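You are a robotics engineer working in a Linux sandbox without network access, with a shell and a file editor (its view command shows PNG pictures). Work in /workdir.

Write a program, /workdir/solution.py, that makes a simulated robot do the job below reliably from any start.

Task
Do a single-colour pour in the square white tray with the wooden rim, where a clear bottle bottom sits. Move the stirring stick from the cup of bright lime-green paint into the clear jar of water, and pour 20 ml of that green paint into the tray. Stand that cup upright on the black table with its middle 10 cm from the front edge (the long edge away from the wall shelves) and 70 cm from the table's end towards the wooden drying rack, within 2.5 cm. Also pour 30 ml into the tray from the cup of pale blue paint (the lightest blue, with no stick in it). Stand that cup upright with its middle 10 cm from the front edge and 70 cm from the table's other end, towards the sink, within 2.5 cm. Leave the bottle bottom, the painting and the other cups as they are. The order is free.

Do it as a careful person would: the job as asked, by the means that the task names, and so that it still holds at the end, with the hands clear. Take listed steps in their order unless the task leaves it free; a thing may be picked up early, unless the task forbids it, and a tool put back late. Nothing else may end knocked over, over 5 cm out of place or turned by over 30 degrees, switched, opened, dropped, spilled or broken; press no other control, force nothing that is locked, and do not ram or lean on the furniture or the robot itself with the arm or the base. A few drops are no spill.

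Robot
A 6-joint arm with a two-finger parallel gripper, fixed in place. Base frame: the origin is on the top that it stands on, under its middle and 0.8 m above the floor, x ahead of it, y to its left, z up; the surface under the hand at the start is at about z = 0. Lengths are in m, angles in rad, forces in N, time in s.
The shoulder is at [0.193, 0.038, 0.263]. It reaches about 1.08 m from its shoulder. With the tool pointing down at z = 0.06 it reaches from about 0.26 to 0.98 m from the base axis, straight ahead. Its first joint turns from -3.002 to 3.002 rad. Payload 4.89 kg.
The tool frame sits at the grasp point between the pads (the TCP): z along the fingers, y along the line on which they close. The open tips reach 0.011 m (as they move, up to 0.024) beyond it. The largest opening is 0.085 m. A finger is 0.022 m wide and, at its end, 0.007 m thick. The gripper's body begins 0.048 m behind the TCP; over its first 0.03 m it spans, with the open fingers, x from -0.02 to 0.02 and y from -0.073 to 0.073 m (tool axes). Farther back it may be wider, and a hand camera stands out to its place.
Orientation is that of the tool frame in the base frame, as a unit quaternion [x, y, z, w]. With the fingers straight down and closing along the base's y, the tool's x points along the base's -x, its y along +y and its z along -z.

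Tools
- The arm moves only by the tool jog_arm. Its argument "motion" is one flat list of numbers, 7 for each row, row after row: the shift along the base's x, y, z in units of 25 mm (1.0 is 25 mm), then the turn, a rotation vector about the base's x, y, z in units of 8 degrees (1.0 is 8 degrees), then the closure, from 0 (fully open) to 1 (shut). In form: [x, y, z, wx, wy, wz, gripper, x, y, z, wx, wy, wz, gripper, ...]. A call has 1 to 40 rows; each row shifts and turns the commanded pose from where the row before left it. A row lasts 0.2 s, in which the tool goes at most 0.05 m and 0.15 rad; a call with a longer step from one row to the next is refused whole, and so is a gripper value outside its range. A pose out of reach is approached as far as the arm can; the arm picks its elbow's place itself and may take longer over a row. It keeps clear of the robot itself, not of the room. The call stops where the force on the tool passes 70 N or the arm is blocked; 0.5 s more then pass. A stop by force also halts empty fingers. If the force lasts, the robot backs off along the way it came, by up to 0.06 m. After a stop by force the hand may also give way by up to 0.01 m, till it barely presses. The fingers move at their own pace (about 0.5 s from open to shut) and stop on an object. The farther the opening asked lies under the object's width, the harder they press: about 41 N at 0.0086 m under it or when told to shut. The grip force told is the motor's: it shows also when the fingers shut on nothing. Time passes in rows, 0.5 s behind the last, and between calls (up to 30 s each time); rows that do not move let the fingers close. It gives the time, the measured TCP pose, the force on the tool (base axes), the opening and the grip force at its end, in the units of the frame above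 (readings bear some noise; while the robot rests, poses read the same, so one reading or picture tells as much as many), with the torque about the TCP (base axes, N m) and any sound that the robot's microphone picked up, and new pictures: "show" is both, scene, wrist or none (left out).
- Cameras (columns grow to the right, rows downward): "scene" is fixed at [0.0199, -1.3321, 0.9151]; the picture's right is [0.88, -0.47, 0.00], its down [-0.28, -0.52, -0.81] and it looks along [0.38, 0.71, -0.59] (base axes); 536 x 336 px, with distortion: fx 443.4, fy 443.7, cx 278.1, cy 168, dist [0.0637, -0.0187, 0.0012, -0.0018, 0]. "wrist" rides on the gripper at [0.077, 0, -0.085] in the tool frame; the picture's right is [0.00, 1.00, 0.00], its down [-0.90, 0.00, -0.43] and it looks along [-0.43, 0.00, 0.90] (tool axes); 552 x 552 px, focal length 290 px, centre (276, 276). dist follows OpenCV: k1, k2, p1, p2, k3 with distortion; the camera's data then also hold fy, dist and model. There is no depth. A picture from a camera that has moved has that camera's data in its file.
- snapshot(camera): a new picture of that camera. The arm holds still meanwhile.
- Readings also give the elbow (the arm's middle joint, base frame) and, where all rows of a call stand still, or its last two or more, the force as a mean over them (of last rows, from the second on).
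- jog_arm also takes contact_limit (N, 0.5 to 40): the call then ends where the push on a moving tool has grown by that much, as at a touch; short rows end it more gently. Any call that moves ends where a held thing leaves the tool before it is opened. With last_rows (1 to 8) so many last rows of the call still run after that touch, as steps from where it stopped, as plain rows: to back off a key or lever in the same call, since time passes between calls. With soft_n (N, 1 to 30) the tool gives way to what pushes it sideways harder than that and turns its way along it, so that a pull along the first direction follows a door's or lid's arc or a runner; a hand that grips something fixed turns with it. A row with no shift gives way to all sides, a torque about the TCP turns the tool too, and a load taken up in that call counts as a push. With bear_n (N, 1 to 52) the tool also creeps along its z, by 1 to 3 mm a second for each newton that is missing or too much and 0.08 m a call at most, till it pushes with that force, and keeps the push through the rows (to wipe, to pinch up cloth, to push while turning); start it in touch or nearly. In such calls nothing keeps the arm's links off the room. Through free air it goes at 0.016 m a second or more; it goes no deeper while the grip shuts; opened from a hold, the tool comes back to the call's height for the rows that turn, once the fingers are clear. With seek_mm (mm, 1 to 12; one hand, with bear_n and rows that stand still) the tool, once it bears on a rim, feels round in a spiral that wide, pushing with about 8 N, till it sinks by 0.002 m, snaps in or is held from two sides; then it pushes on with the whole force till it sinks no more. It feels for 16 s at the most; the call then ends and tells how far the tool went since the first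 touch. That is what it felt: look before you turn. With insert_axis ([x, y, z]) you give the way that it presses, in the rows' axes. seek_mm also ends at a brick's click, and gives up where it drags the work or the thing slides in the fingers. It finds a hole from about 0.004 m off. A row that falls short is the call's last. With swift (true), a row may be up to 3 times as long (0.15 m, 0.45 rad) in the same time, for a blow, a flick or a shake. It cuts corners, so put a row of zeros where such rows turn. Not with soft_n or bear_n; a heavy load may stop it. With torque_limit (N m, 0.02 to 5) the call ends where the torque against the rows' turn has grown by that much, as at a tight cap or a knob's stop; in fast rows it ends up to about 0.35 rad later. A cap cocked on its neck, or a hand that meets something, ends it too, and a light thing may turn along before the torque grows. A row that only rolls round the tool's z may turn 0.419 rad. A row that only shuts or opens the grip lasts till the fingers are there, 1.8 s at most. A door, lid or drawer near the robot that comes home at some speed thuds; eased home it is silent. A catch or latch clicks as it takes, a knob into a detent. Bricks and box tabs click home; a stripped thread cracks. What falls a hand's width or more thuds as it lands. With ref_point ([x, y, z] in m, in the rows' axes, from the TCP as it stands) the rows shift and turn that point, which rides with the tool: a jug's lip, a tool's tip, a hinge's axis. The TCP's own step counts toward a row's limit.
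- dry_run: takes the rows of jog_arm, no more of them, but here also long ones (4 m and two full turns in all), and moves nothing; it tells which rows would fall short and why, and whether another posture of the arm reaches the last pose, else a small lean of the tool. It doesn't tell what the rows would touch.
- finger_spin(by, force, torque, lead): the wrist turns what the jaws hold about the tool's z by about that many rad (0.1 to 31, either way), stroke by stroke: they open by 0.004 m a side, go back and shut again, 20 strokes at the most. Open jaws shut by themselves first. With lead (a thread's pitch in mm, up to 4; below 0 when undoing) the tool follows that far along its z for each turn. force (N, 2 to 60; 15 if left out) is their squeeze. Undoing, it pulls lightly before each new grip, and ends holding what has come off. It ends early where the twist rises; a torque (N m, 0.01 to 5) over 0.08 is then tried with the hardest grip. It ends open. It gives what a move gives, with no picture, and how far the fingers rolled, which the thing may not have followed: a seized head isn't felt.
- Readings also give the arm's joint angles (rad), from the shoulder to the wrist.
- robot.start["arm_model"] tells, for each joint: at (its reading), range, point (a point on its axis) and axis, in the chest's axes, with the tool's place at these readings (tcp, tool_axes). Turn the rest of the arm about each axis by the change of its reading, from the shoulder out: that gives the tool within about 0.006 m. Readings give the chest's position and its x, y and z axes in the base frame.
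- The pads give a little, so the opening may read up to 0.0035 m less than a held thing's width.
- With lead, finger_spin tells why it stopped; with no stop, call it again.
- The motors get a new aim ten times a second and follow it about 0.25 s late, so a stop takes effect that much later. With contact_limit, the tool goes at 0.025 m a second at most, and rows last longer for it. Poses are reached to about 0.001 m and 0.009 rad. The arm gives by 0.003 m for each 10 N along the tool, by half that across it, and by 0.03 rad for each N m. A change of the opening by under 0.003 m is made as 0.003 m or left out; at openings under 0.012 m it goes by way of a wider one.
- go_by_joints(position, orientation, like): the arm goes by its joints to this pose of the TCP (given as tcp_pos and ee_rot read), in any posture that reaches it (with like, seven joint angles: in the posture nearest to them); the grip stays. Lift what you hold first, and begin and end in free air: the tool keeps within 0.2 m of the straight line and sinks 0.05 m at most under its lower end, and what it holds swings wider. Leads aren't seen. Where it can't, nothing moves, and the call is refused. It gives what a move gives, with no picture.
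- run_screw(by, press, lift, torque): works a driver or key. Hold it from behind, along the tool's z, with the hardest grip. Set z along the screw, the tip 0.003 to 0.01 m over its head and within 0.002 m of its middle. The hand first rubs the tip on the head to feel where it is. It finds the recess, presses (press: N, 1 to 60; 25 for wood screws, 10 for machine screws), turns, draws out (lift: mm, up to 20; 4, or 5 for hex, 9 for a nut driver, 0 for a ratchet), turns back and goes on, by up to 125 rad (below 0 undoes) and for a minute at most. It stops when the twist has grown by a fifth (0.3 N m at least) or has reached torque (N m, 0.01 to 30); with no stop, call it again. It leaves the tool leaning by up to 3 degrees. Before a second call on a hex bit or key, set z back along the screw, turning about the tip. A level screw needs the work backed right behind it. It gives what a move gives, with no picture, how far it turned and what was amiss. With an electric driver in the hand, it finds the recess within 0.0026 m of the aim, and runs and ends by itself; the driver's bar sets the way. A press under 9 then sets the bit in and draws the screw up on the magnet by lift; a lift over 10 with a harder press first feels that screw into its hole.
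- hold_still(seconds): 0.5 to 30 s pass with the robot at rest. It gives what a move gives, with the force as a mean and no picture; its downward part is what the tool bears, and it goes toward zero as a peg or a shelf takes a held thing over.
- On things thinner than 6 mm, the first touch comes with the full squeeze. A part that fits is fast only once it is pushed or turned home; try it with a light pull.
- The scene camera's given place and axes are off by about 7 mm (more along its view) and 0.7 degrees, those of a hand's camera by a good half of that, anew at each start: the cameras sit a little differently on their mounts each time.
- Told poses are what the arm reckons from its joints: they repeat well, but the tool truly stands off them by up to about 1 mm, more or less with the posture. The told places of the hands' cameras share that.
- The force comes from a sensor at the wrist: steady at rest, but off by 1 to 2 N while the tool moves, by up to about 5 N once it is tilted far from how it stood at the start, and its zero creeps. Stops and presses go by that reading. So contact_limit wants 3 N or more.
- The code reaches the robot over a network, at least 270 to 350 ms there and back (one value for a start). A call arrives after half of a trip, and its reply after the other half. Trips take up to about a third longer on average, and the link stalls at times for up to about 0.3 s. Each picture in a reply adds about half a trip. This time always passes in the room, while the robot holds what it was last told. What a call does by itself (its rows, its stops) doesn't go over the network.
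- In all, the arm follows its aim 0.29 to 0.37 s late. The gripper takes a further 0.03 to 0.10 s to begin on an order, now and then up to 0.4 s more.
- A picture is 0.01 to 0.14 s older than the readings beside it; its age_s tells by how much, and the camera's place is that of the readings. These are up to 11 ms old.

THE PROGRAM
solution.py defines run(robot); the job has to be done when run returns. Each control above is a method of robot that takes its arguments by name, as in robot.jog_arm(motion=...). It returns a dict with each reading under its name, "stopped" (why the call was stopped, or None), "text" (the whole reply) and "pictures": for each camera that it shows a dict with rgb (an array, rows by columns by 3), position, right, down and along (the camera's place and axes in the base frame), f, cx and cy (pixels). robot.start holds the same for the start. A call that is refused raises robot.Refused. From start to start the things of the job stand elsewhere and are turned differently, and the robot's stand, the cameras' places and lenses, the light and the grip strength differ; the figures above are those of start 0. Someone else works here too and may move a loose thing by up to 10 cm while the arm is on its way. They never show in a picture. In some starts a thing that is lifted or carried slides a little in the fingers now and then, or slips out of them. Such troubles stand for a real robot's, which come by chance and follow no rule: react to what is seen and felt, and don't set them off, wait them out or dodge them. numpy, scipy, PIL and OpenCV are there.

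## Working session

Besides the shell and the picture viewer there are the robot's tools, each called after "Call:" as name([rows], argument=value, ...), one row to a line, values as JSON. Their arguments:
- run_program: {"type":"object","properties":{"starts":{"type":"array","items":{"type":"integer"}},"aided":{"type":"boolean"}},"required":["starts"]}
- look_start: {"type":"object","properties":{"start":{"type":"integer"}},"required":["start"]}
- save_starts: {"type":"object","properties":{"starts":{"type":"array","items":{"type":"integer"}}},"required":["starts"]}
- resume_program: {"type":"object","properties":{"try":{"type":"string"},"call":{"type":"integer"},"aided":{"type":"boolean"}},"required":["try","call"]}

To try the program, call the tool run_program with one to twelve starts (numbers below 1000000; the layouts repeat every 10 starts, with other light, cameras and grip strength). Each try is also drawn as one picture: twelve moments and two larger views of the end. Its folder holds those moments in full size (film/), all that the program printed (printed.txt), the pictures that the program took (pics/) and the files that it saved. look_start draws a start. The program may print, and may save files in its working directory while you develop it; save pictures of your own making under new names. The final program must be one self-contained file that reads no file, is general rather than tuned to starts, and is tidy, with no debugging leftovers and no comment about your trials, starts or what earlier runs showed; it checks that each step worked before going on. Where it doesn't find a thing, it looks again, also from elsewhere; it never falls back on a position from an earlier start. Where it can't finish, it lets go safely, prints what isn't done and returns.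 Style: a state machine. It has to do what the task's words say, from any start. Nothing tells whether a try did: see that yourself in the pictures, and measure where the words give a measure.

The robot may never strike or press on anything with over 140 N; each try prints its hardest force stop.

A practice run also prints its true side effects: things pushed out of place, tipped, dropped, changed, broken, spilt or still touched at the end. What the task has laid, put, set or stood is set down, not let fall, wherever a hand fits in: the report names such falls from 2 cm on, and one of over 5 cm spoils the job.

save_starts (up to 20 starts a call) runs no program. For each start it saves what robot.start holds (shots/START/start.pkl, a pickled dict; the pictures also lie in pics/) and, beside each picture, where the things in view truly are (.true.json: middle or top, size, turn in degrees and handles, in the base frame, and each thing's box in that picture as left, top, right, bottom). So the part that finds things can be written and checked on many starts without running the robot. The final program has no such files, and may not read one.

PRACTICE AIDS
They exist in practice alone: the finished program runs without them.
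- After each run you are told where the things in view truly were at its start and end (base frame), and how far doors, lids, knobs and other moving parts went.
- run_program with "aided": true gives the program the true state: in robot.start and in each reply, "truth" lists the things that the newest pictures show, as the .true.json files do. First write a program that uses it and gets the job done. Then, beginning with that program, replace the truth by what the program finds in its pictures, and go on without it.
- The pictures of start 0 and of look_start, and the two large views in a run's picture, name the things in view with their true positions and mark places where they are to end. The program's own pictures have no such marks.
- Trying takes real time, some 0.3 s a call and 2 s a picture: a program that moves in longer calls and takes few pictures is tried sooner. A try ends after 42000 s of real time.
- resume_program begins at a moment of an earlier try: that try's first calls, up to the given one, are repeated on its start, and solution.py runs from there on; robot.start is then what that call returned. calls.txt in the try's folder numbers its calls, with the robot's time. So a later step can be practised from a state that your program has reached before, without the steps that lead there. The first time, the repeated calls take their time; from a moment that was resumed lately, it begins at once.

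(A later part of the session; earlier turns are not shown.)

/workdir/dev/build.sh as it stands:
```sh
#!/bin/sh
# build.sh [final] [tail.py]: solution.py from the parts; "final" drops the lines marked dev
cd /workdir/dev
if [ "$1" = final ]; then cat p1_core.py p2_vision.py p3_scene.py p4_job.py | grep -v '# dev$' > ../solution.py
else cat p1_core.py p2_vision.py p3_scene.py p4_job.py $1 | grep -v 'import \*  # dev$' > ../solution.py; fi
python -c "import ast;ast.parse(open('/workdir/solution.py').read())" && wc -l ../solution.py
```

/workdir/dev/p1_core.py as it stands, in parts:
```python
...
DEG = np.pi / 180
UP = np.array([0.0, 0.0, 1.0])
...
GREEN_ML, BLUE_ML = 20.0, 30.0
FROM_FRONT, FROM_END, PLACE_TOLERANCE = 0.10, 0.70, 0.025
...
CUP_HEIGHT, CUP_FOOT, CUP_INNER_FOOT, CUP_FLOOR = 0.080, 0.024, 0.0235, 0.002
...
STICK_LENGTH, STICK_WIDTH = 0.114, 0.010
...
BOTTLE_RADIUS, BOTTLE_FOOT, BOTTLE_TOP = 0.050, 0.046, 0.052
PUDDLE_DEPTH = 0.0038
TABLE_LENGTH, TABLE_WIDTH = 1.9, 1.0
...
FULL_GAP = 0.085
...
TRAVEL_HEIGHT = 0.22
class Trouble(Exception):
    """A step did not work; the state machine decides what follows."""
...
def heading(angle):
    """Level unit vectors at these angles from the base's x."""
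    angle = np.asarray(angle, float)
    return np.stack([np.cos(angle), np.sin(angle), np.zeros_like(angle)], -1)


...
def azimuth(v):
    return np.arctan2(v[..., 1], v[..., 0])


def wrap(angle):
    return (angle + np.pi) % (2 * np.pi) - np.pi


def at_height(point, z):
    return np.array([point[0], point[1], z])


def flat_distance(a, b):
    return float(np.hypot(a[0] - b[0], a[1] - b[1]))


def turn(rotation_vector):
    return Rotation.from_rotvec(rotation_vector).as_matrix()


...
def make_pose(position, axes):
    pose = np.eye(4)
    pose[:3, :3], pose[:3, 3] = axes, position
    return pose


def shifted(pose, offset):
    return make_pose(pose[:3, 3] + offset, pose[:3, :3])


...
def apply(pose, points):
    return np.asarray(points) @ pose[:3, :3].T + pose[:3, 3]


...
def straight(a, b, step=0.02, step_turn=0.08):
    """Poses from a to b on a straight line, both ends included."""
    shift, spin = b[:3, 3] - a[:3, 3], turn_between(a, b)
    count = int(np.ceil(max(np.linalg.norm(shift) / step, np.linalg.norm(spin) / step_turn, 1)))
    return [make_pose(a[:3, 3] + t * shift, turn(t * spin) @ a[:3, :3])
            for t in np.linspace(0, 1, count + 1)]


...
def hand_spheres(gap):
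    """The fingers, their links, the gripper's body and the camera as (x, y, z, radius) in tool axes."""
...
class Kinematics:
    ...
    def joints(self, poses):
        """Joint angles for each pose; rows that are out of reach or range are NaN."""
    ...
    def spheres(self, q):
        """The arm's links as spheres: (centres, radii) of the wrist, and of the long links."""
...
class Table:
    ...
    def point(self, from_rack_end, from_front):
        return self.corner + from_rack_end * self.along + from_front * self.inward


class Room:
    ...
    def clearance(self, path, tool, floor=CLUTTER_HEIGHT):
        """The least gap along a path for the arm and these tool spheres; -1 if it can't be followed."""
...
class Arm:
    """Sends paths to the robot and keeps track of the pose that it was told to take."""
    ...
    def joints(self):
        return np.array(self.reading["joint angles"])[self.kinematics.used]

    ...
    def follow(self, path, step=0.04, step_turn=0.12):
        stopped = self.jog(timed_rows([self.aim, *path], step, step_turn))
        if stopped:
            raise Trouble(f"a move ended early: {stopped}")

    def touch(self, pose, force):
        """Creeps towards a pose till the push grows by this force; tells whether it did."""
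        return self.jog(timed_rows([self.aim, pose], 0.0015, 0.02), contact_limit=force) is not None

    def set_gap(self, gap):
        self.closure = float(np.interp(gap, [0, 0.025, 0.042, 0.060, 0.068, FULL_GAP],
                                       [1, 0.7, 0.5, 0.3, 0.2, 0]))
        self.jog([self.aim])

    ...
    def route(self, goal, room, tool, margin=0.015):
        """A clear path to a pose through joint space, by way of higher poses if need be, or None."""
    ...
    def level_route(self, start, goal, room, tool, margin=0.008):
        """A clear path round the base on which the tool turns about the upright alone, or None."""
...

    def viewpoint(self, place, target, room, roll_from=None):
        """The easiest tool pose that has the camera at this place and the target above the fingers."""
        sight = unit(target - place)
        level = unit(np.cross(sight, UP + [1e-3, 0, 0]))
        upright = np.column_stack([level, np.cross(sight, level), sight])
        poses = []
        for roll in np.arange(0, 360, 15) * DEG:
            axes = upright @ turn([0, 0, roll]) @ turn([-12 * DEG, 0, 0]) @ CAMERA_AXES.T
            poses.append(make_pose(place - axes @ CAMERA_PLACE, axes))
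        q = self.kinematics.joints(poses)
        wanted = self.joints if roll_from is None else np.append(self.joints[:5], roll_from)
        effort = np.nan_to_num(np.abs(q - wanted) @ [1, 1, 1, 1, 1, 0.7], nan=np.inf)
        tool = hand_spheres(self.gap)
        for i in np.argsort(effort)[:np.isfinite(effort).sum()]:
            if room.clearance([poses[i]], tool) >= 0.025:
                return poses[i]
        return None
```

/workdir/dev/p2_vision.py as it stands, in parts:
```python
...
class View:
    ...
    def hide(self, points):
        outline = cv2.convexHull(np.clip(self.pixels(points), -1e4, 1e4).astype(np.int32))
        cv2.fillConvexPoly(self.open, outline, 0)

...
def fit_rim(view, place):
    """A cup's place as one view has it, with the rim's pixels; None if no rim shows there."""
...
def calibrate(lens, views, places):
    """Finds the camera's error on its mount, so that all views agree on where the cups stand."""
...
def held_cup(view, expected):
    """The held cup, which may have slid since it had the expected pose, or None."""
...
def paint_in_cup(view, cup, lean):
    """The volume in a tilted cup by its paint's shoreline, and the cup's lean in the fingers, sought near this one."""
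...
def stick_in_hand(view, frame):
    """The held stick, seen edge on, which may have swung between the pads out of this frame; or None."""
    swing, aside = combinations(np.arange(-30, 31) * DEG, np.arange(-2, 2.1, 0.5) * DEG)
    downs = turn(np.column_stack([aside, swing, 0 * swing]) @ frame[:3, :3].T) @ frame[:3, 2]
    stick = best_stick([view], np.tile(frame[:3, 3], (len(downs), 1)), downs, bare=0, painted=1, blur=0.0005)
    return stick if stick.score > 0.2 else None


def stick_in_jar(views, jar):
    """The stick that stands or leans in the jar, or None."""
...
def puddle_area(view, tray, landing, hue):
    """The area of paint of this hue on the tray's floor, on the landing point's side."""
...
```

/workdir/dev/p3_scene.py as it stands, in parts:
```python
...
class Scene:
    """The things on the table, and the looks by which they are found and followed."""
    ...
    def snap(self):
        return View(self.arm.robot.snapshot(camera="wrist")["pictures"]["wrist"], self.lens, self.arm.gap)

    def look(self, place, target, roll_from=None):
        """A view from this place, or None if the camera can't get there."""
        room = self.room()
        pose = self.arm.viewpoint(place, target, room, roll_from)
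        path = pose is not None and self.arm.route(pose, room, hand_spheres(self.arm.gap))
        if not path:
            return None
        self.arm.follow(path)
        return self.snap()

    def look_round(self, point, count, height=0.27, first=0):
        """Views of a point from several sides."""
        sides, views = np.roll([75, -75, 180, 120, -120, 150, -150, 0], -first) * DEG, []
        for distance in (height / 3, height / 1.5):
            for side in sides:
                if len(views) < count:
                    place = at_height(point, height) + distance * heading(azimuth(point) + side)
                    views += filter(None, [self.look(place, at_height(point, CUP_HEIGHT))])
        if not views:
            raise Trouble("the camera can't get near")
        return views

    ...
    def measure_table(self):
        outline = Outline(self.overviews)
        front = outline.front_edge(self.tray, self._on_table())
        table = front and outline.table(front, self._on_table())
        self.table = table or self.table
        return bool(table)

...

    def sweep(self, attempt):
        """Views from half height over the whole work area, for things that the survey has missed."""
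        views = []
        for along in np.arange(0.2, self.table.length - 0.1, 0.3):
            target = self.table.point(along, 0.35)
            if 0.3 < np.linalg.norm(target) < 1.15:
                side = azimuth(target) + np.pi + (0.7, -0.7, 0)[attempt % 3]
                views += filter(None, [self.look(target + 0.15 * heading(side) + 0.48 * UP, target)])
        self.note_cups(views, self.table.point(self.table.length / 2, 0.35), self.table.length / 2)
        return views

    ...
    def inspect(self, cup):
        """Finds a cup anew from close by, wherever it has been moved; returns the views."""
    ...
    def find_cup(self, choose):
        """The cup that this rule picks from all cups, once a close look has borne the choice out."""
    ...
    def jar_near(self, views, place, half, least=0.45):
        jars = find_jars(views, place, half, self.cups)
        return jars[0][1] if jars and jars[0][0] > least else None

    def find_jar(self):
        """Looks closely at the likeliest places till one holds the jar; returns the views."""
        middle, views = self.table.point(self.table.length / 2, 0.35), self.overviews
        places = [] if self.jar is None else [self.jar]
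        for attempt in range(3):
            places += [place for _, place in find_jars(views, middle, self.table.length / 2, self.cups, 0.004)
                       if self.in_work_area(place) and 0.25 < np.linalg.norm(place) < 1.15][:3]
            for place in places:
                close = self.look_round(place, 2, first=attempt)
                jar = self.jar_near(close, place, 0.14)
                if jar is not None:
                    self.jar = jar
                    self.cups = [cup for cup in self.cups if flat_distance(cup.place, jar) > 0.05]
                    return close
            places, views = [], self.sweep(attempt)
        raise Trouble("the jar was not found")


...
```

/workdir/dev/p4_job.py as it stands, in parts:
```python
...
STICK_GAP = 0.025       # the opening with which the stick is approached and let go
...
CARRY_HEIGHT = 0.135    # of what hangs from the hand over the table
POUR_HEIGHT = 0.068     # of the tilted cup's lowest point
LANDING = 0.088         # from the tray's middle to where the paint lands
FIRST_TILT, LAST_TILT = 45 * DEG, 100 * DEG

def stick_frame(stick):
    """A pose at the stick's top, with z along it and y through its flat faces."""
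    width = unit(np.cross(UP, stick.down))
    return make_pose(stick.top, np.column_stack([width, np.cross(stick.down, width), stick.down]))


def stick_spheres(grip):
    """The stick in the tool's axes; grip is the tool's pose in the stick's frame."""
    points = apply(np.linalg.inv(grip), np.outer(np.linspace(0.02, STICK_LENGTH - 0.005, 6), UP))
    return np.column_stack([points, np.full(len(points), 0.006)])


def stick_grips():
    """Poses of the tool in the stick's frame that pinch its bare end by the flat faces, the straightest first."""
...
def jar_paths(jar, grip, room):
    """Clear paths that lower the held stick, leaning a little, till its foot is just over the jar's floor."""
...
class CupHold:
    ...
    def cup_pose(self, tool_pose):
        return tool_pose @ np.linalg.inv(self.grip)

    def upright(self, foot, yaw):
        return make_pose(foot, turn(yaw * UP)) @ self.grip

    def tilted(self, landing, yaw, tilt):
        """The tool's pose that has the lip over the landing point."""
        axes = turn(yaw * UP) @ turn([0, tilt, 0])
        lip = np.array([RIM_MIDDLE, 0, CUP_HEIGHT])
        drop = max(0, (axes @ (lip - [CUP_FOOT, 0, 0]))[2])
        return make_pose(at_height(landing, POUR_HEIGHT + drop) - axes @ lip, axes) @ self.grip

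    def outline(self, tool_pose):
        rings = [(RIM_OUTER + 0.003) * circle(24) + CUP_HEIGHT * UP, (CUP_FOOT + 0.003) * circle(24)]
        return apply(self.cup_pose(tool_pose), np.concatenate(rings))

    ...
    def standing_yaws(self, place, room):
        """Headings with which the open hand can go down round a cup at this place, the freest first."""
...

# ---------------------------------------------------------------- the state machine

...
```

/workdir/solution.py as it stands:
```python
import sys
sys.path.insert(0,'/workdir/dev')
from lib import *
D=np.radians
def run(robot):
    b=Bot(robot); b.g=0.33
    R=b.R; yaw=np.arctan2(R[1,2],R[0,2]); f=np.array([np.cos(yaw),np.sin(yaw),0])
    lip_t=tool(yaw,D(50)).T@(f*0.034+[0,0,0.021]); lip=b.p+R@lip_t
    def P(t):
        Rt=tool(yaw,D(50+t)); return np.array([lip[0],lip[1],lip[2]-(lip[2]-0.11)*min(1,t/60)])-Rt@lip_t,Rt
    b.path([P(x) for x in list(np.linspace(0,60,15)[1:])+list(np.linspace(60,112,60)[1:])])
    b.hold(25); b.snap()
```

```bash
cd /workdir; python - <<'EOF'
p='dev/p4_job.py'; s=open(p).read()
a=s.index('# ---------------------------------------------------------------- the state machine')
s=s[:a].replace('FIRST_TILT, LAST_TILT = 45 * DEG, 100 * DEG','FIRST_TILT, LAST_TILT = 42 * DEG, 100 * DEG')+'''# ---------------------------------------------------------------- measuring what is poured

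class PuddleGauge:
    """Thick paint clings to the cup but spreads evenly in the tray, so the puddle's size tells the amount."""

    STEP = 0.8 * DEG    # of tilt that keeps the paint running
    LAG = 1.5           # seconds' worth of the flow that still arrives once the cup turns back
    LEAST = 3.5         # the least that can be added after a pause

    def read(self, view, held, cup, tray, landing):
        return 1e6 * PUDDLE_DEPTH * puddle_area(view, tray, landing, cup.hue)


class LevelGauge:
    """Thin paint lies flat in the cup, so its shoreline there tells the amount."""

    STEP, LAG, LEAST = 0.6 * DEG, 0.5, 2.5

    def __init__(self):
        self.volumes, self.lean = [], np.zeros(3)

    def read(self, view, held, cup, tray, landing):
        score, volume, lean = paint_in_cup(view, held, self.lean)
        print(f"      level {volume:.1f} score {score:.2f} lean {np.degrees(lean[:2]).round(1)} rim {held.score:.2f}")  # dev
        self.lean = (self.lean + lean) / 2
        self.volumes.append(volume)
        return float(np.median(self.volumes[:7]) - volume)


# ---------------------------------------------------------------- the state machine

@dataclass(eq=False)
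class Chore:
    """A part of the job: what it asks, the state that begins it, and how it stands."""
    wording: str
    first_state: object
    done: bool = False
    troubles: int = 0


@dataclass(eq=False)
class Portion:
    """One paint: which cup, how much, and where it is to stand."""
    name: str
    choose: object
    volume: float
    gauge: object
    towards_sink: bool
    poured: float = 0.0
    measured_out: bool = False
    landing: object = None      # in the tray's frame
    cup: object = None


class Job:
    """Each state is a method that does one step, checks it and returns the next state."""

    PATIENCE = 6

    def __init__(self, robot):
        self.arm = Arm(robot)
        self.scene = Scene(self.arm)
        self.surveying = self.chore = Chore("finding the things", self.survey)
        self.moving_stick = Chore("moving the stick into the jar", self.pick_stick)
        portions = (Portion("green", lime_green, GREEN_ML, PuddleGauge(), towards_sink=False),
                    Portion("pale blue", pale_blue, BLUE_ML, LevelGauge(), towards_sink=True))
        self.portions = {Chore(f"pouring from the {portion.name} cup and standing it in its place", self.pick_cup): portion
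                         for portion in portions}
        self.reviewing = Chore("the last look at the result", self.review)
        self.chores = [self.surveying, self.moving_stick, *self.portions, self.reviewing]
        self.hold = self.stick_grip = None

    @property
    def portion(self):
        return self.portions[self.chore]

    def run(self):
        state = self.choose_chore
        while state:
            print(f"[{self.arm.reading['time']:.0f}] {state.__name__}")  # dev
            try:
                state = state()
            except Trouble as trouble:
                print(f"{state.__name__}: {trouble}")
                self.chore.troubles += 1
                state = self.recover if self.chore.troubles < self.PATIENCE + 4 else self.report

    def choose_chore(self):
        for chore in self.chores if self.surveying.done else [self.surveying]:
            if not chore.done and chore.troubles < self.PATIENCE:
                self.chore = chore
                return chore.first_state
        return self.report

    def survey(self):
        self.scene.survey()
        views = self.scene.find_jar() + self.scene.find_cup(lime_green)[1]
        calibrate(self.scene.lens, self.scene.overviews + views, [cup.place for cup in self.scene.cups])
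        self.scene.measure_table()
        print("  table", self.scene.table, "lens", np.round(self.scene.lens.error * 1000, 1))  # dev
        self.surveying.done = True
        return self.choose_chore

    # The stick.

    def pick_stick(self):
        arm, scene = self.arm, self.scene
        cup, _ = scene.find_cup(lime_green)
        print("  green", cup)  # dev
        if cup.stick is None:
            return self.check_stick
        arm.set_gap(STICK_GAP)
        frame, tool = stick_frame(cup.stick), hand_spheres(STICK_GAP)
        for grip in stick_grips():
            pinch = frame @ grip
            near = shifted(pinch, -0.05 * pinch[:3, 2])
            out = shifted(pinch, -0.06 * cup.stick.down)
            lift = straight(pinch, out) + straight(out, shifted(out, (CARRY_HEIGHT - 0.05) * UP))
            if (scene.room(cup).clearance(straight(near, pinch) + lift, tool) > 0.005
                    and next(jar_paths(scene.jar, grip, scene.room(scene.jar)), None)
                    and (path := arm.route(near, scene.room(), tool))):
                break
        else:
            raise Trouble("the stick can't be reached")
        arm.follow(path)
        self.check_cup_unmoved(cup)
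        arm.follow([pinch], step=0.008)
        arm.set_gap(0)
        self.stick_grip = grip
        arm.follow(lift, step=0.012)
        print("  stick gap", arm.gap, arm.squeeze)  # dev
        if not self.holds_stick():
            raise Trouble("the fingers have missed the stick")
        cup.stick, cup.bare = None, True
        return self.put_stick

    def check_cup_unmoved(self, cup):
        fit = fit_rim(self.scene.snap(), cup.place)
        print("  cup again", fit and np.round(1000 * (fit[0] - cup.place), 1))  # dev
        if fit is None or flat_distance(fit[0], cup.place) > 0.005:
            raise Trouble("the cup has been moved")
        cup.place = fit[0]

    def holds_stick(self):
        return self.stick_grip is not None and self.arm.gap > 0.001

    def check_stick_held(self):
        """Looks at the stick in the fingers and notes how it lies there now; returns the view."""
        view, pose = self.scene.snap(), self.arm.pose
        if not self.holds_stick():
            raise Trouble("the stick is not in the fingers")
        frame = pose @ np.linalg.inv(self.stick_grip)
        stick = stick_in_hand(view, frame)
        print("  held stick", self.arm.gap, stick and np.round([stick.score, *apply(np.linalg.inv(frame), stick.foot)], 4))  # dev
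        if stick:
            swing = np.arcsin(stick.down @ frame[:3, 0])
            self.stick_grip = make_pose(np.zeros(3), turn([0, -swing, 0])) @ self.stick_grip
        return view

    def put_stick(self):
        arm, scene = self.arm, self.scene
        for _ in range(4):
            tool = np.concatenate([hand_spheres(0), stick_spheres(self.stick_grip)])
            paths = list(jar_paths(scene.jar, self.stick_grip, scene.room(scene.jar)))
            paths.sort(key=lambda path: np.abs(arm.kinematics.joints(path[0]) - arm.joints).sum())
            descent, path = next(((descent, path) for descent in paths
                                  if (path := arm.route(descent[0], scene.room(), tool, 0.008))), (None, None))
            if path is None:
                raise Trouble("the jar can't be reached")
            arm.follow(path, step=0.03, step_turn=0.1)
            aimed, grip = scene.jar, self.stick_grip
            jar = scene.jar_near([self.check_stick_held()], aimed, 0.14, 0.35)
            print("  jar again", jar is not None and jar - aimed)  # dev
            if jar is None:
                raise Trouble("the jar is not under the stick")
            scene.jar = jar
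            feet = [apply(np.linalg.inv(g), STICK_LENGTH * UP) for g in (grip, self.stick_grip)]
            if flat_distance(jar, aimed) < 0.007 and np.linalg.norm(feet[0] - feet[1]) < 0.01:
                break
        else:
            raise Trouble("the stick does not come to hang over the jar")
        arm.follow([shifted(descent[-1], 0.015 * UP)], step=0.012)
        touched = arm.touch(shifted(descent[-1], -0.004 * UP), 3)
        print("  stick down", touched, arm.pose[2, 3] - descent[-1][2, 3])  # dev
        self.open_and_rise()
        return self.check_stick

    def check_stick(self):
        stick = stick_in_jar(self.scene.find_jar(), self.scene.jar)
        print("  stick in jar", stick)  # dev
        if stick is None:
            raise Trouble("the stick does not show in the jar")
        self.moving_stick.done = True
        return self.choose_chore

    # The cups.

    def goal(self, portion):
        table = self.scene.table
        return table.point(table.length - FROM_END if portion.towards_sink else FROM_END, FROM_FRONT)

    def pour_spots(self, hold):
        portion, tray = self.portion, self.scene.tray
        taken = [apply(tray.frame, other.landing) for other in self.portions.values()
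                 if other is not portion and other.landing is not None]
        for landing, yaw in hold.pour_spots(tray, self.scene.room(portion.cup), taken):
            if portion.poured < 1 or flat_distance(landing, apply(tray.frame, portion.landing)) < 0.03:
                yield landing, yaw

    def pick_cup(self):
        arm, scene, portion = self.arm, self.scene, self.portion
        portion.cup = cup = scene.find_cup(portion.choose)[0]
        print("  cup", cup)  # dev
        if cup.stick:
            raise Trouble("there is a stick in the cup")
        room, tool = scene.room(cup), hand_spheres(FULL_GAP)
        for hold in map(CupHold, np.array([50, 45, 55, 40, 60]) * DEG):
            if hold.standing_yaws(self.goal(portion), room) and (portion.measured_out or next(self.pour_spots(hold), None)):
                yaw, path = next(((yaw, path) for yaw in hold.standing_yaws(cup.place, room) if (path := arm.route(
                    hold.upright(at_height(cup.place, 0.09), yaw), scene.room(), tool))), (None, None))
                if path:
                    break
        else:
            raise Trouble("the cup can't be reached")
        arm.follow(path)
        print("  yaw", np.degrees(wrap(yaw - azimuth(scene.table.along))), hold.grip[:3, 2])  # dev
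        self.check_cup_unmoved(cup)
        arm.follow([hold.upright(at_height(cup.place, 0.07), yaw), hold.upright(cup.place, yaw)], step=0.012)
        for gap in (0.0615, 0.058, 0.0545):
            arm.set_gap(gap)
            print("  grip", arm.gap, arm.squeeze)  # dev
            if arm.squeeze > 11:
                break
        self.hold = hold
        self.check_cup_held()
        arm.follow([shifted(arm.aim, CARRY_HEIGHT * UP)], step=0.012)
        self.check_cup_held()
        return self.stand_cup if portion.measured_out else self.find_tray

    def holds_cup(self):
        return self.hold is not None and self.arm.squeeze > 3

    def see_held_cup(self):
        """A view with the held cup masked out, and that cup as it shows there."""
        view, pose = self.scene.snap(), self.arm.pose
        held = held_cup(view, self.hold.cup_pose(pose))
        if held is None or not self.holds_cup():
            raise Trouble("the cup is not in the fingers as it was taken")
        view.hide(self.hold.outline(pose))
        return view, held

    def check_cup_held(self):
        """Looks at the cup in the fingers and notes how it lies there now; returns the view."""
        view, held = self.see_held_cup()
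        print("  held cup", self.arm.gap, self.arm.squeeze, np.round(1000 * apply(np.linalg.inv(self.hold.cup_pose(self.arm.pose)), held.pose[:3, 3]), 1), round(held.score, 2))  # dev
        self.hold.grip = np.linalg.inv(held.pose) @ self.arm.pose
        return view

    def carry(self, goals):
        """Carries the upright cup to the first of these (label, pose) pairs that it can; returns the label."""
        room, tool = self.scene.room(self.portion.cup), self.hold.spheres()
        for label, pose in goals:
            if room.clearance([pose], tool) > 0.008 and (path := self.arm.level_route(self.arm.aim, pose, room, tool)):
                self.arm.follow(path, step=0.03, step_turn=0.1)
                return label
        raise Trouble("there is no way to carry the cup")

    def find_tray(self):
        scene, hold = self.scene, self.hold
        now = azimuth(hold.cup_pose(self.arm.aim)[:3, 0])
        yaws = sorted(np.arange(0, 360, 15) * DEG, key=lambda yaw: abs(wrap(yaw - now)))
        for distance in (0.25, 0.3, 0.22):
            yaw = self.carry((yaw, hold.upright(at_height(scene.tray.place - distance * heading(yaw), CARRY_HEIGHT + 0.03), yaw))
                             for yaw in yaws)
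            tray = find_tray([self.check_cup_held()], scene.tray.place, 0.3)
            print("  tray", tray)  # dev
            if tray:
                tray.yaw = scene.tray.yaw + wrap(4 * (tray.yaw - scene.tray.yaw)) / 4
                scene.tray = tray
                return self.pour
            yaws = [other for other in yaws if abs(wrap(other - yaw)) > 40 * DEG]
        raise Trouble("the tray was not found")

    def pour(self):
        arm, scene, hold, portion = self.arm, self.scene, self.hold, self.portion
        gauge, raised = portion.gauge, (CARRY_HEIGHT - POUR_HEIGHT) * UP
        landing, yaw = self.carry(((landing, yaw), shifted(hold.tilted(landing, yaw, 0), raised))
                                  for landing, yaw in self.pour_spots(hold))
        portion.landing = apply(np.linalg.inv(scene.tray.frame), landing)
        print("  pour", landing, np.degrees(wrap(yaw - azimuth(scene.tray.place - landing))), portion.landing)  # dev
        self.check_cup_held()

        def swing(start, end, step_turn):
            arm.follow([hold.tilted(landing, yaw, tilt) for tilt in np.linspace(start, end, 12)], 0.012, step_turn)

        def measure():
            return gauge.read(*self.see_held_cup(), portion.cup, scene.tray, landing)

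        swing(0, FIRST_TILT, 0.08)
        tilt = FIRST_TILT
        while True:
            flow, clock = 0.0, arm.reading["time"]
            while tilt < LAST_TILT:
                left = portion.volume - portion.poured
                if left < max(1.0, gauge.LAG * flow) or (left < gauge.LEAST - 1 and flow < 0.2):
                    break
                if portion.poured < 3 and flow < 1:
                    tilt += (3 if tilt < 53 * DEG else 1.2) * DEG
                elif flow < 1.6:
                    tilt += gauge.STEP
                arm.follow([hold.tilted(landing, yaw, tilt)], step_turn=0.15)
                poured = measure()
                flow = (poured - portion.poured) / (arm.reading["time"] - clock)
                portion.poured, clock = poured, arm.reading["time"]
                print(f"    {clock:.1f} tilt {np.degrees(tilt):.1f} poured {poured:.1f} flow {flow:.2f}")  # dev
            readings = []
            for start, end in ((0, 12), (12, 14), (14, 16)):
                swing(tilt - start * DEG, tilt - end * DEG, 0.1)
                readings.append(measure())
            portion.poured = float(np.median(readings))
            print("  poured", np.round(readings, 1))  # dev
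            if portion.volume - portion.poured < gauge.LEAST or tilt >= LAST_TILT:
                break
            swing(tilt - 16 * DEG, tilt, 0.04)
        portion.measured_out = True
        swing(tilt - 16 * DEG, 0, 0.08)
        arm.follow([shifted(arm.aim, raised)], step=0.02)
        return self.stand_cup

    def stand_cup(self):
        """Stands the held cup in its place; after much trouble, back where it was taken from."""
        arm, hold, cup = self.arm, self.hold, self.portion.cup
        place = self.goal(self.portion) if self.chore.troubles < self.PATIENCE else cup.place
        yaw = self.carry((yaw, hold.upright(at_height(place, CARRY_HEIGHT), yaw))
                         for yaw in hold.standing_yaws(place, self.scene.room(cup)))
        self.check_cup_held()
        arm.follow([hold.upright(at_height(place, 0.01), yaw)], step=0.015)
        touched = arm.touch(hold.upright(at_height(place, -0.01), yaw), 4)
        print("  set down", touched, np.round(1000 * (hold.cup_pose(arm.pose)[:3, 3] - place), 1))  # dev
        if not touched:
            raise Trouble("the cup does not meet the table")
        cup.place = place
        self.open_and_rise()
        return self.check_cup

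    def check_cup(self):
        portion = self.portion
        fit = fit_rim(self.scene.snap(), portion.cup.place)
        if fit is None:
            self.scene.inspect(portion.cup)
        else:
            portion.cup.place = fit[0]
        print("  stands", np.round(1000 * (portion.cup.place - self.goal(portion)), 1), self.goal(portion))  # dev
        if not self.in_place(portion):
            raise Trouble("the cup stands off its place")
        self.chore.done = portion.measured_out
        return self.choose_chore

    def in_place(self, portion):
        return flat_distance(portion.cup.place, self.goal(portion)) < 0.6 * PLACE_TOLERANCE

    # Getting free, and the end.

    def open_and_rise(self):
        arm = self.arm
        arm.set_gap(STICK_GAP if arm.gap < 0.04 else FULL_GAP)
        self.hold = self.stick_grip = None
        arm.follow([shifted(arm.aim, np.clip(TRAVEL_HEIGHT - arm.aim[2, 3], 0.001, 0.1) * UP)], step=0.015)
        arm.set_gap(FULL_GAP)

    def recover(self):
        """Brings the hand up and clear; what it still holds is then taken to its place."""
        arm = self.arm
        if self.chore.troubles > self.PATIENCE + 1 and (self.holds_cup() or self.holds_stick()):
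            return self.let_go
        if self.holds_cup():
            cup = self.hold.cup_pose(arm.aim)
            arm.follow([self.hold.upright(at_height(cup[:3, 3], CARRY_HEIGHT), azimuth(cup[:3, 1]) - np.pi / 2)], 0.012, 0.08)
            return self.stand_cup
        if self.holds_stick():
            arm.follow([shifted(arm.aim, max(0.001, TRAVEL_HEIGHT + CARRY_HEIGHT - arm.aim[2, 3]) * UP)], step=0.02)
            self.scene.find_jar(load=stick_spheres(self.stick_grip))
            return self.put_stick
        self.open_and_rise()
        return self.choose_chore

    def let_go(self):
        """Lowers what is held till it rests on something, and only then opens the fingers."""
        self.arm.touch(make_pose(at_height(self.arm.aim[:3, 3], 0.03), self.arm.aim[:3, :3]), 4)
        self.open_and_rise()
        return self.choose_chore

    def review(self):
        """Looks once more at the cups that are in their places, since someone may have moved one."""
        for chore, portion in self.portions.items():
            if chore.done:
                self.scene.inspect(portion.cup)
                print("  review", np.round(1000 * (portion.cup.place - self.goal(portion)), 1))  # dev
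                if not self.in_place(portion):
                    chore.done = False
                    raise Trouble(f"the {portion.name} cup is no longer in its place")
        self.reviewing.done = True
        return self.choose_chore

    def report(self):
        for chore in self.chores:
            if not chore.done:
                print(f"Not done: {chore.wording}.")
        for portion in self.portions.values():
            print(f"Poured about {portion.poured:.0f} of {portion.volume:.0f} ml of the {portion.name} paint.")


def run(robot):
    Job(robot).run()
'''
open(p,'w').write(s)

p='dev/p3_scene.py'; s=open(p).read()
s=s.replace('''    def look(self, place, target, roll_from=None):
        """A view from this place, or None if the camera can't get there."""
        room = self.room()
        pose = self.arm.viewpoint(place, target, room, roll_from)
        path = pose is not None and self.arm.route(pose, room, hand_spheres(self.arm.gap))
''','''    def look(self, place, target, roll_from=None, load=()):
        """A view from this place, or None if the camera can't get there; load is what the fingers hold, as spheres."""
        room, tool = self.room(), np.array([*hand_spheres(self.arm.gap), *load])
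        pose = self.arm.viewpoint(place, target, room, tool, roll_from)
        path = pose is not None and self.arm.route(pose, room, tool)
''')
s=s.replace('def look_round(self, point, count, height=0.27, first=0):','def look_round(self, point, count, height=0.27, first=0, load=()):')
s=s.replace('[self.look(place, at_height(point, CUP_HEIGHT))])','[self.look(place, at_height(point, CUP_HEIGHT), load=load)])')
s=s.replace('def sweep(self, attempt):','def sweep(self, attempt, load=()):').replace('0.48 * UP, target)])','0.48 * UP, target, load=load)])')
s=s.replace('def find_jar(self):','def find_jar(self, load=()):').replace('close = self.look_round(place, 2, first=attempt)','close = self.look_round(place, 2, 0.38 if len(load) else 0.27, attempt, load)').replace('places, views = [], self.sweep(attempt)','places, views = [], self.sweep(attempt, load)')
open(p,'w').write(s)
p='dev/p1_core.py'; s=open(p).read()
s=s.replace('def viewpoint(self, place, target, room, roll_from=None):','def viewpoint(self, place, target, room, tool, roll_from=None):').replace('''        tool = hand_spheres(self.gap)
        for i in np.argsort(effort)''','''        for i in np.argsort(effort)''')
s=s.replace('PUDDLE_DEPTH = 0.0038','PUDDLE_DEPTH = 0.0035')
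open(p,'w').write(s)
EOF
dev/build.sh; python -m pyflakes solution.py 2>&1 | head; nproc
```

```text
1702 ../solution.py
python3.13: No module named pyflakes
2
```

Call:
run_program(starts=[1,2,9])

```text
start 1: the program ran to its end; ended at 429 s after 242 calls; force stops 0; side effects: none; picture: runs/016_start1/film.png
truly, at the start (base frame, m): green stirring stick middle [0.569, -0.086, 0.053], turned -60.0 degrees; rinse water jar middle [0.453, -0.34, 0.05], turned 50.0 degrees; green paint cup middle [0.563, -0.076, 0.04], turned -45.0 degrees; lipped pouring panel middle [0.552, -0.509, 0.011], turned -45.0 degrees; painting table middle [0.778, -0.283, -0.4], turned -45.0 degrees; pale blue paint cup middle [0.924, -0.451, 0.04], turned -45.0 degrees; painted bottle bottom middle [0.662, 0.003, 0.023], turned -28.0 degrees; wet painting middle [0.747, -0.242, 0.015], turned -43.0 degrees; turquoise stirring stick middle [0.381, 0.017, 0.053], turned 58.0 degrees; turquoise paint cup middle [0.375, 0.007, 0.04], turned -45.0 degrees; navy stirring stick middle [0.326, 0.128, 0.053], turned 105.0 degrees; navy paint cup middle [0.329, 0.117, 0.04], turned -45.0 degrees
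truly, at the end (base frame, m): green stirring stick middle [0.456, -0.342, 0.05], turned -79.0 degrees; rinse water jar middle [0.453, -0.34, 0.05], turned 50.0 degrees; green paint cup middle [0.316, -0.389, 0.04], turned 38.0 degrees; lipped pouring panel middle [0.552, -0.509, 0.011], turned -45.0 degrees; painting table middle [0.778, -0.283, -0.4], turned -45.0 degrees; pale blue paint cup middle [0.671, -0.749, 0.04], turned -77.0 degrees; aqua stirring stick middle [0.905, -0.634, 0.053], turned -62.0 degrees; painting spatula middle [0.82, -0.493, 0.01], turned -124.0 degrees; aqua paint cup middle [0.9, -0.623, 0.04], turned -45.0 degrees; spare bottle bottom middle [0.551, -0.508, 0.029], turned -45.0 degrees; blue paint cup middle [0.911, -0.54, 0.04], turned -45.0 degrees; teal stirring stick middle [1.006, -0.517, 0.053], turned -32.0 degrees; teal paint cup middle [0.996, -0.51, 0.04], turned -45.0 degrees
6 poured -1.8 flow -1.06
      level 50.1 score 0.67 lean [-0.2  0.5] rim 0.57
    327.4 tilt 64.8 poured 0.7 flow 1.26
      level 47.0 score 0.68 lean [-0.2  1.8] rim 0.57
    329.4 tilt 65.4 poured 3.8 flow 1.54
      level 49.5 score 0.70 lean [-0.8 -0.7] rim 0.58
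    331.4 tilt 66.0 poured 1.3 flow -1.23
      level 48.2 score 0.68 lean [ 0. -1.] rim 0.57
    333.4 tilt 67.2 poured 2.6 flow 0.63
      level 42.4 score 0.73 lean [-0.2  1. ] rim 0.57
    335.3 tilt 68.4 poured 8.4 flow 3.06
      level 40.3 score 0.71 lean [-0.2  1.3] rim 0.58
    337.3 tilt 68.4 poured 10.5 flow 1.06
      level 40.0 score 0.75 lean [-0.2 -0.2] rim 0.58
    339.3 tilt 69.0 poured 10.8 flow 0.15
      level 38.3 score 0.73 lean [-0.2 -0.2] rim 0.58
    341.2 tilt 69.6 poured 12.5 flow 0.88
      level 36.1 score 0.74 lean [-0.2  0.5] rim 0.57
    343.2 tilt 70.2 poured 14.7 flow 1.10
      level 34.6 score 0.74 lean [-0.8 -0.2] rim 0.57
    345.1 tilt 70.8 poured 16.2 flow 0.78
      level 33.0 score 0.72 lean [-0.5 -0.5] rim 0.57
    347.1 tilt 71.4 poured 17.8 flow 0.80
      level 30.8 score 0.73 lean [-0.5 -0.2] rim 0.57
    349.1 tilt 72.0 poured 20.1 flow 1.14
      level 28.4 score 0.71 lean [-0.5  0.3] rim 0.55
    351.1 tilt 72.6 poured 22.4 flow 1.16
      level 27.1 score 0.69 lean [-1.   0.5] rim 0.57
    353.1 tilt 73.2 poured 23.7 flow 0.66
      level 25.0 score 0.74 lean [-0.8  0.3] rim 0.57
    355.0 tilt 73.8 poured 25.8 flow 1.10
      level 24.3 score 0.73 lean [-0.8  0.3] rim 0.57
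    357.0 tilt 74.4 poured 26.5 flow 0.35
      level 21.4 score 0.72 lean [-0.3  1.3] rim 0.57
    358.9 tilt 75.0 poured 29.4 flow 1.54
      level 23.9 score 0.64 lean [-0.  -1.2] rim 0.59
      level 25.1 score 0.63 lean [-0.8  0.8] rim 0.59
      level 24.2 score 0.66 lean [-0.5 -1.7] rim 0.58
  poured [27.  25.8 26.6]
      level 20.5 score 0.74 lean [-0.5 -0.7] rim 0.56
    371.0 tilt 75.6 poured 30.3 flow 3.08
      level 22.3 score 0.63 lean [-0.  -1.2] rim 0.59
      level 22.8 score 0.64 lean [-0.3  1. ] rim 0.59
      level 24.4 score 0.63 lean [-0.3  0.5] rim 0.59
  poured [28.6 28.  26.4]
[385] stand_cup
  held cup 0.062 19.4 [-0.   0.2  0. ] 0.64
  set down True [0.1 0.  1.9]
[409] check_cup
  stands [-0.6 -0.7  0. ] [ 0.67131958 -0.74876843  0.        ]
[409] choose_chore
[409] review
  review [1.1 0.  0. ]
  review [-0.8 -1.5  0. ]
[428] choose_chore
[428] report
Poured about 23 of 20 ml of the green paint.
Poured about 28 of 30 ml of the pale blue paint.

start 2: the program ran to its end; ended at 537 s after 358 calls; force stops 0; side effects: none; picture: runs/016_start2/film.png
truly, at the start (base frame, m): green stirring stick middle [0.569, -0.086, 0.053], turned -60.0 degrees; rinse water jar middle [0.47, -0.32, 0.05], turned -154.0 degrees; green paint cup middle [0.563, -0.076, 0.04], turned -45.0 degrees; lipped pouring panel middle [0.552, -0.509, 0.011], turned -45.0 degrees; painting table middle [0.778, -0.283, -0.4], turned -45.0 degrees; pale blue paint cup middle [0.924, -0.451, 0.04], turned -45.0 degrees; turquoise stirring stick middle [0.381, 0.017, 0.053], turned 58.0 degrees
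truly, at the end (base frame, m): green stirring stick middle [0.474, -0.321, 0.051], turned -112.0 degrees; rinse water jar middle [0.47, -0.32, 0.05], turned -154.0 degrees; green paint cup middle [0.317, -0.392, 0.04], turned -105.0 degrees; lipped pouring panel middle [0.552, -0.509, 0.011], turned -45.0 degrees; painting table middle [0.778, -0.283, -0.4], turned -45.0 degrees; pale blue paint cup middle [0.672, -0.748, 0.04], turned -82.0 degrees; aqua stirring stick middle [0.905, -0.634, 0.053], turned -62.0 degrees; painting spatula middle [0.82, -0.493, 0.01], turned -124.0 degrees; aqua paint cup middle [0.9, -0.623, 0.04], turned -45.0 degrees; spare bottle bottom middle [0.551, -0.508, 0.029], turned -45.0 degrees; blue paint cup middle [0.911, -0.54, 0.04], turned -45.0 degrees; blue stirring stick middle [0.928, -0.533, 0.056], turned 10.0 degrees; teal stirring stick middle [1.006, -0.517, 0.053], turned -32.0 degrees; teal paint cup middle [0.996, -0.51, 0.04], turned -45.0 degrees
ilt 86.4 poured 27.4 flow -0.30
      level 9.1 score 0.63 lean [ 0.7 -4.7] rim 0.58
    423.3 tilt 87.0 poured 27.8 flow 0.20
      level 10.7 score 0.64 lean [ 0.2 -5.2] rim 0.58
    425.3 tilt 87.6 poured 26.1 flow -0.81
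      level 7.4 score 0.63 lean [-0. -6.] rim 0.58
    427.2 tilt 88.2 poured 29.5 flow 1.76
      level 18.0 score 0.68 lean [ 0.2 -2.5] rim 0.57
      level 11.6 score 0.63 lean [ 1.2 -1. ] rim 0.57
      level 2.4 score 0.62 lean [ 2.2 -1. ] rim 0.58
  poured [18.8 25.2 34.5]
      level 8.9 score 0.39 lean [-0.  -4.7] rim 0.59
    439.4 tilt 88.8 poured 27.9 flow 2.09
      level 9.4 score 0.52 lean [-0.3 -5.7] rim 0.59
    441.2 tilt 88.8 poured 27.4 flow -0.27
      level 9.9 score 0.61 lean [ 0.7 -7. ] rim 0.59
    443.2 tilt 89.4 poured 26.9 flow -0.28
      level 9.5 score 0.59 lean [ 0.5 -7.7] rim 0.59
    445.1 tilt 90.0 poured 27.4 flow 0.24
      level 12.9 score 0.62 lean [-1.  -8.7] rim 0.58
    446.9 tilt 90.6 poured 23.9 flow -1.92
      level 6.8 score 0.66 lean [ 0.2 -9.2] rim 0.59
    448.8 tilt 91.2 poured 30.0 flow 3.21
      level 11.8 score 0.62 lean [-0.5 -5.5] rim 0.58
      level 13.5 score 0.60 lean [-1.3 -6. ] rim 0.57
      level 5.6 score 0.62 lean [-2.3 -3.5] rim 0.58
  poured [25.1 23.3 31.3]
      level 8.9 score 0.54 lean [-3. -8.] rim 0.57
    460.9 tilt 91.8 poured 27.9 flow 2.39
      level 11.7 score 0.65 lean [-3.3 -9.5] rim 0.58
    462.8 tilt 91.8 poured 25.1 flow -1.48
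      level 6.5 score 0.62 lean [ -1.3 -10. ] rim 0.57
    464.7 tilt 92.4 poured 30.3 flow 2.72
      level 14.8 score 0.59 lean [-3.5 -6. ] rim 0.57
      level 15.4 score 0.60 lean [-1.8 -4.5] rim 0.57
      level 15.2 score 0.56 lean [-1.3 -5. ] rim 0.57
  poured [22.  21.4 21.7]
      level 10.0 score 0.46 lean [-0.3 -8.5] rim 0.58
    476.5 tilt 93.0 poured 26.8 flow 4.68
      level 7.3 score 0.56 lean [ -2.5 -10. ] rim 0.58
    478.4 tilt 93.0 poured 29.5 flow 1.42
      level 11.3 score 0.58 lean [-2.8 -5.5] rim 0.57
      level 7.5 score 0.58 lean [-3.8 -4. ] rim 0.57
      level 4.8 score 0.60 lean [-3.5 -2.5] rim 0.57
  poured [25.5 29.3 32.1]
[493] stand_cup
  held cup 0.0612 12.9 [0.8 0.2 6. ] 0.53
  set down True [ 0.5 -0.4  2.4]
[517] check_cup
  stands [-1.   0.2  0. ] [ 0.67365787 -0.74840812  0.        ]
[517] choose_chore
[517] review
  review [-0.  -0.7  0. ]
  review [-1.  -0.3  0. ]
[536] choose_chore
[536] report
Poured about 24 of 20 ml of the green paint.
Poured about 29 of 30 ml of the pale blue paint.

start 9: the program ran to its end; ended at 301 s after 125 calls; force stops 0; side effects: none; picture: runs/016_start9/film.png
truly, at the start (base frame, m): green stirring stick middle [0.937, -0.342, 0.053], turned 165.0 degrees; rinse water jar middle [1.001, -0.171, 0.05], turned 104.0 degrees; green paint cup middle [0.948, -0.345, 0.04], turned -180.0 degrees; lipped pouring panel middle [0.65, -0.03, 0.011], turned -180.0 degrees; painting table middle [0.65, -0.35, -0.4], turned -180.0 degrees; pale blue paint cup middle [0.427, -0.334, 0.04], turned -180.0 degrees; spare bottle bottom middle [0.651, -0.03, 0.029], turned -180.0 degrees; painting spatula middle [0.472, -0.231, 0.01], turned 101.0 degrees; blue stirring stick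 middle [0.367, -0.279, 0.056], turned -125.0 degrees; aqua stirring stick middle [0.312, -0.191, 0.053], turned 163.0 degrees; blue paint cup middle [0.374, -0.262, 0.04], turned -180.0 degrees; aqua paint cup middle [0.323, -0.195, 0.04], turned 180.0 degrees
truly, at the end (base frame, m): green stirring stick middle [0.937, -0.342, 0.053], turned 165.0 degrees; rinse water jar middle [1.001, -0.171, 0.05], turned 104.0 degrees; green paint cup middle [0.948, -0.345, 0.04], turned -180.0 degrees; lipped pouring panel middle [0.65, -0.03, 0.011], turned -180.0 degrees; painting table middle [0.65, -0.35, -0.4], turned -180.0 degrees; pale blue paint cup middle [0.427, -0.334, 0.04], turned -180.0 degrees; painted bottle bottom middle [0.934, -0.47, 0.023], turned -163.0 degrees; wet painting middle [0.7, -0.357, 0.015], turned -178.0 degrees; turquoise stirring stick middle [1.142, -0.281, 0.053], turned -77.0 degrees; turquoise paint cup middle [1.14, -0.27, 0.04], turned 180.0 degrees; navy paint cup middle [1.25, -0.315, 0.04], turned -180.0 degrees; teal paint bottle cap middle [0.884, -0.763, 0.131], turned 172.0 degrees; teal paint bottle middle [0.884, -0.763, 0.068], turned 172.0 degrees; blue paint bottle cap middle [0.972, -0.784, 0.131], turned 167.0 degrees
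truly, parts that move: torch igniter slides from 0 (shut) to 5 (open) mm: -0 at the start, -0 to -0 on the way, -0 at the end; torch gas knob turns from 0 (shut) to 90 (open) degrees: 0 at the start, 0 to 0 on the way, 0 at the end
stick: the cup has been moved
[174] recover
[179] choose_chore
[179] pick_stick
  green Cup(place=array([ 0.948242 , -0.3448965,  0.       ]), hue=101.42507934570312, saturation=0.9872497916221619, whiteness=233.821533203125, stick=Stick(top=array([ 0.9052543 , -0.33575918,  0.10071707]), down=array([ 0.50378326, -0.10708244, -0.8571673 ]), score=0.6862456798553467), bare=False)
  cup again None
pick_stick: the cup has been moved
[206] recover
[211] choose_chore
[211] pick_stick
  green Cup(place=array([ 0.94835863, -0.3449203 ,  0.        ]), hue=101.25335693359375, saturation=0.9868853092193604, whiteness=226.230224609375, stick=Stick(top=array([ 0.90537093, -0.33578298,  0.10071707]), down=array([ 0.50378326, -0.10708244, -0.8571673 ]), score=0.7044517993927002), bare=False)
  cup again None
pick_stick: the cup has been moved
[237] recover
[243] choose_chore
[243] pick_cup
  cup Cup(place=array([ 0.94837217, -0.34490056,  0.        ]), hue=101.12931823730469, saturation=0.9881515502929688, whiteness=241.814453125, stick=Stick(top=array([ 0.90572955, -0.33426856,  0.10071707]), down=array([ 0.49973924, -0.12459899, -0.8571673 ]), score=0.6230202317237854), bare=False)
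pick_cup: there is a stick in the cup
[259] recover
[264] choose_chore
[264] pick_cup
pick_cup: the camera can't get near
[264] recover
[267] choose_chore
[267] pick_cup
pick_cup: the camera can't get near
[267] recover
[270] choose_chore
[270] pick_cup
pick_cup: the camera can't get near
[270] recover
[274] choose_chore
[274] pick_cup
pick_cup: the camera can't get near
[274] recover
[277] choose_chore
[277] pick_cup
pick_cup: the camera can't get near
[277] recover
[281] choose_chore
[281] pick_cup
pick_cup: the camera can't get near
[281] recover
[284] choose_chore
[284] pick_cup
pick_cup: the camera can't get near
[284] recover
[288] choose_chore
[288] pick_cup
pick_cup: the camera can't get near
[288] recover
[291] choose_chore
[291] pick_cup
pick_cup: the camera can't get near
[291] recover
[294] choose_chore
[294] pick_cup
pick_cup: the camera can't get near
[294] recover
[298] choose_chore
[298] pick_cup
pick_cup: the camera can't get near
[298] recover
[301] choose_chore
[301] review
[301] choose_chore
[301] report
Not done: moving the stick into the jar.
Not done: pouring from the green cup and standing it in its place.
Not done: pouring from the pale blue cup and standing it in its place.
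Poured about 0 of 20 ml of the green paint.
Poured about 0 of 30 ml of the pale blue paint.
```

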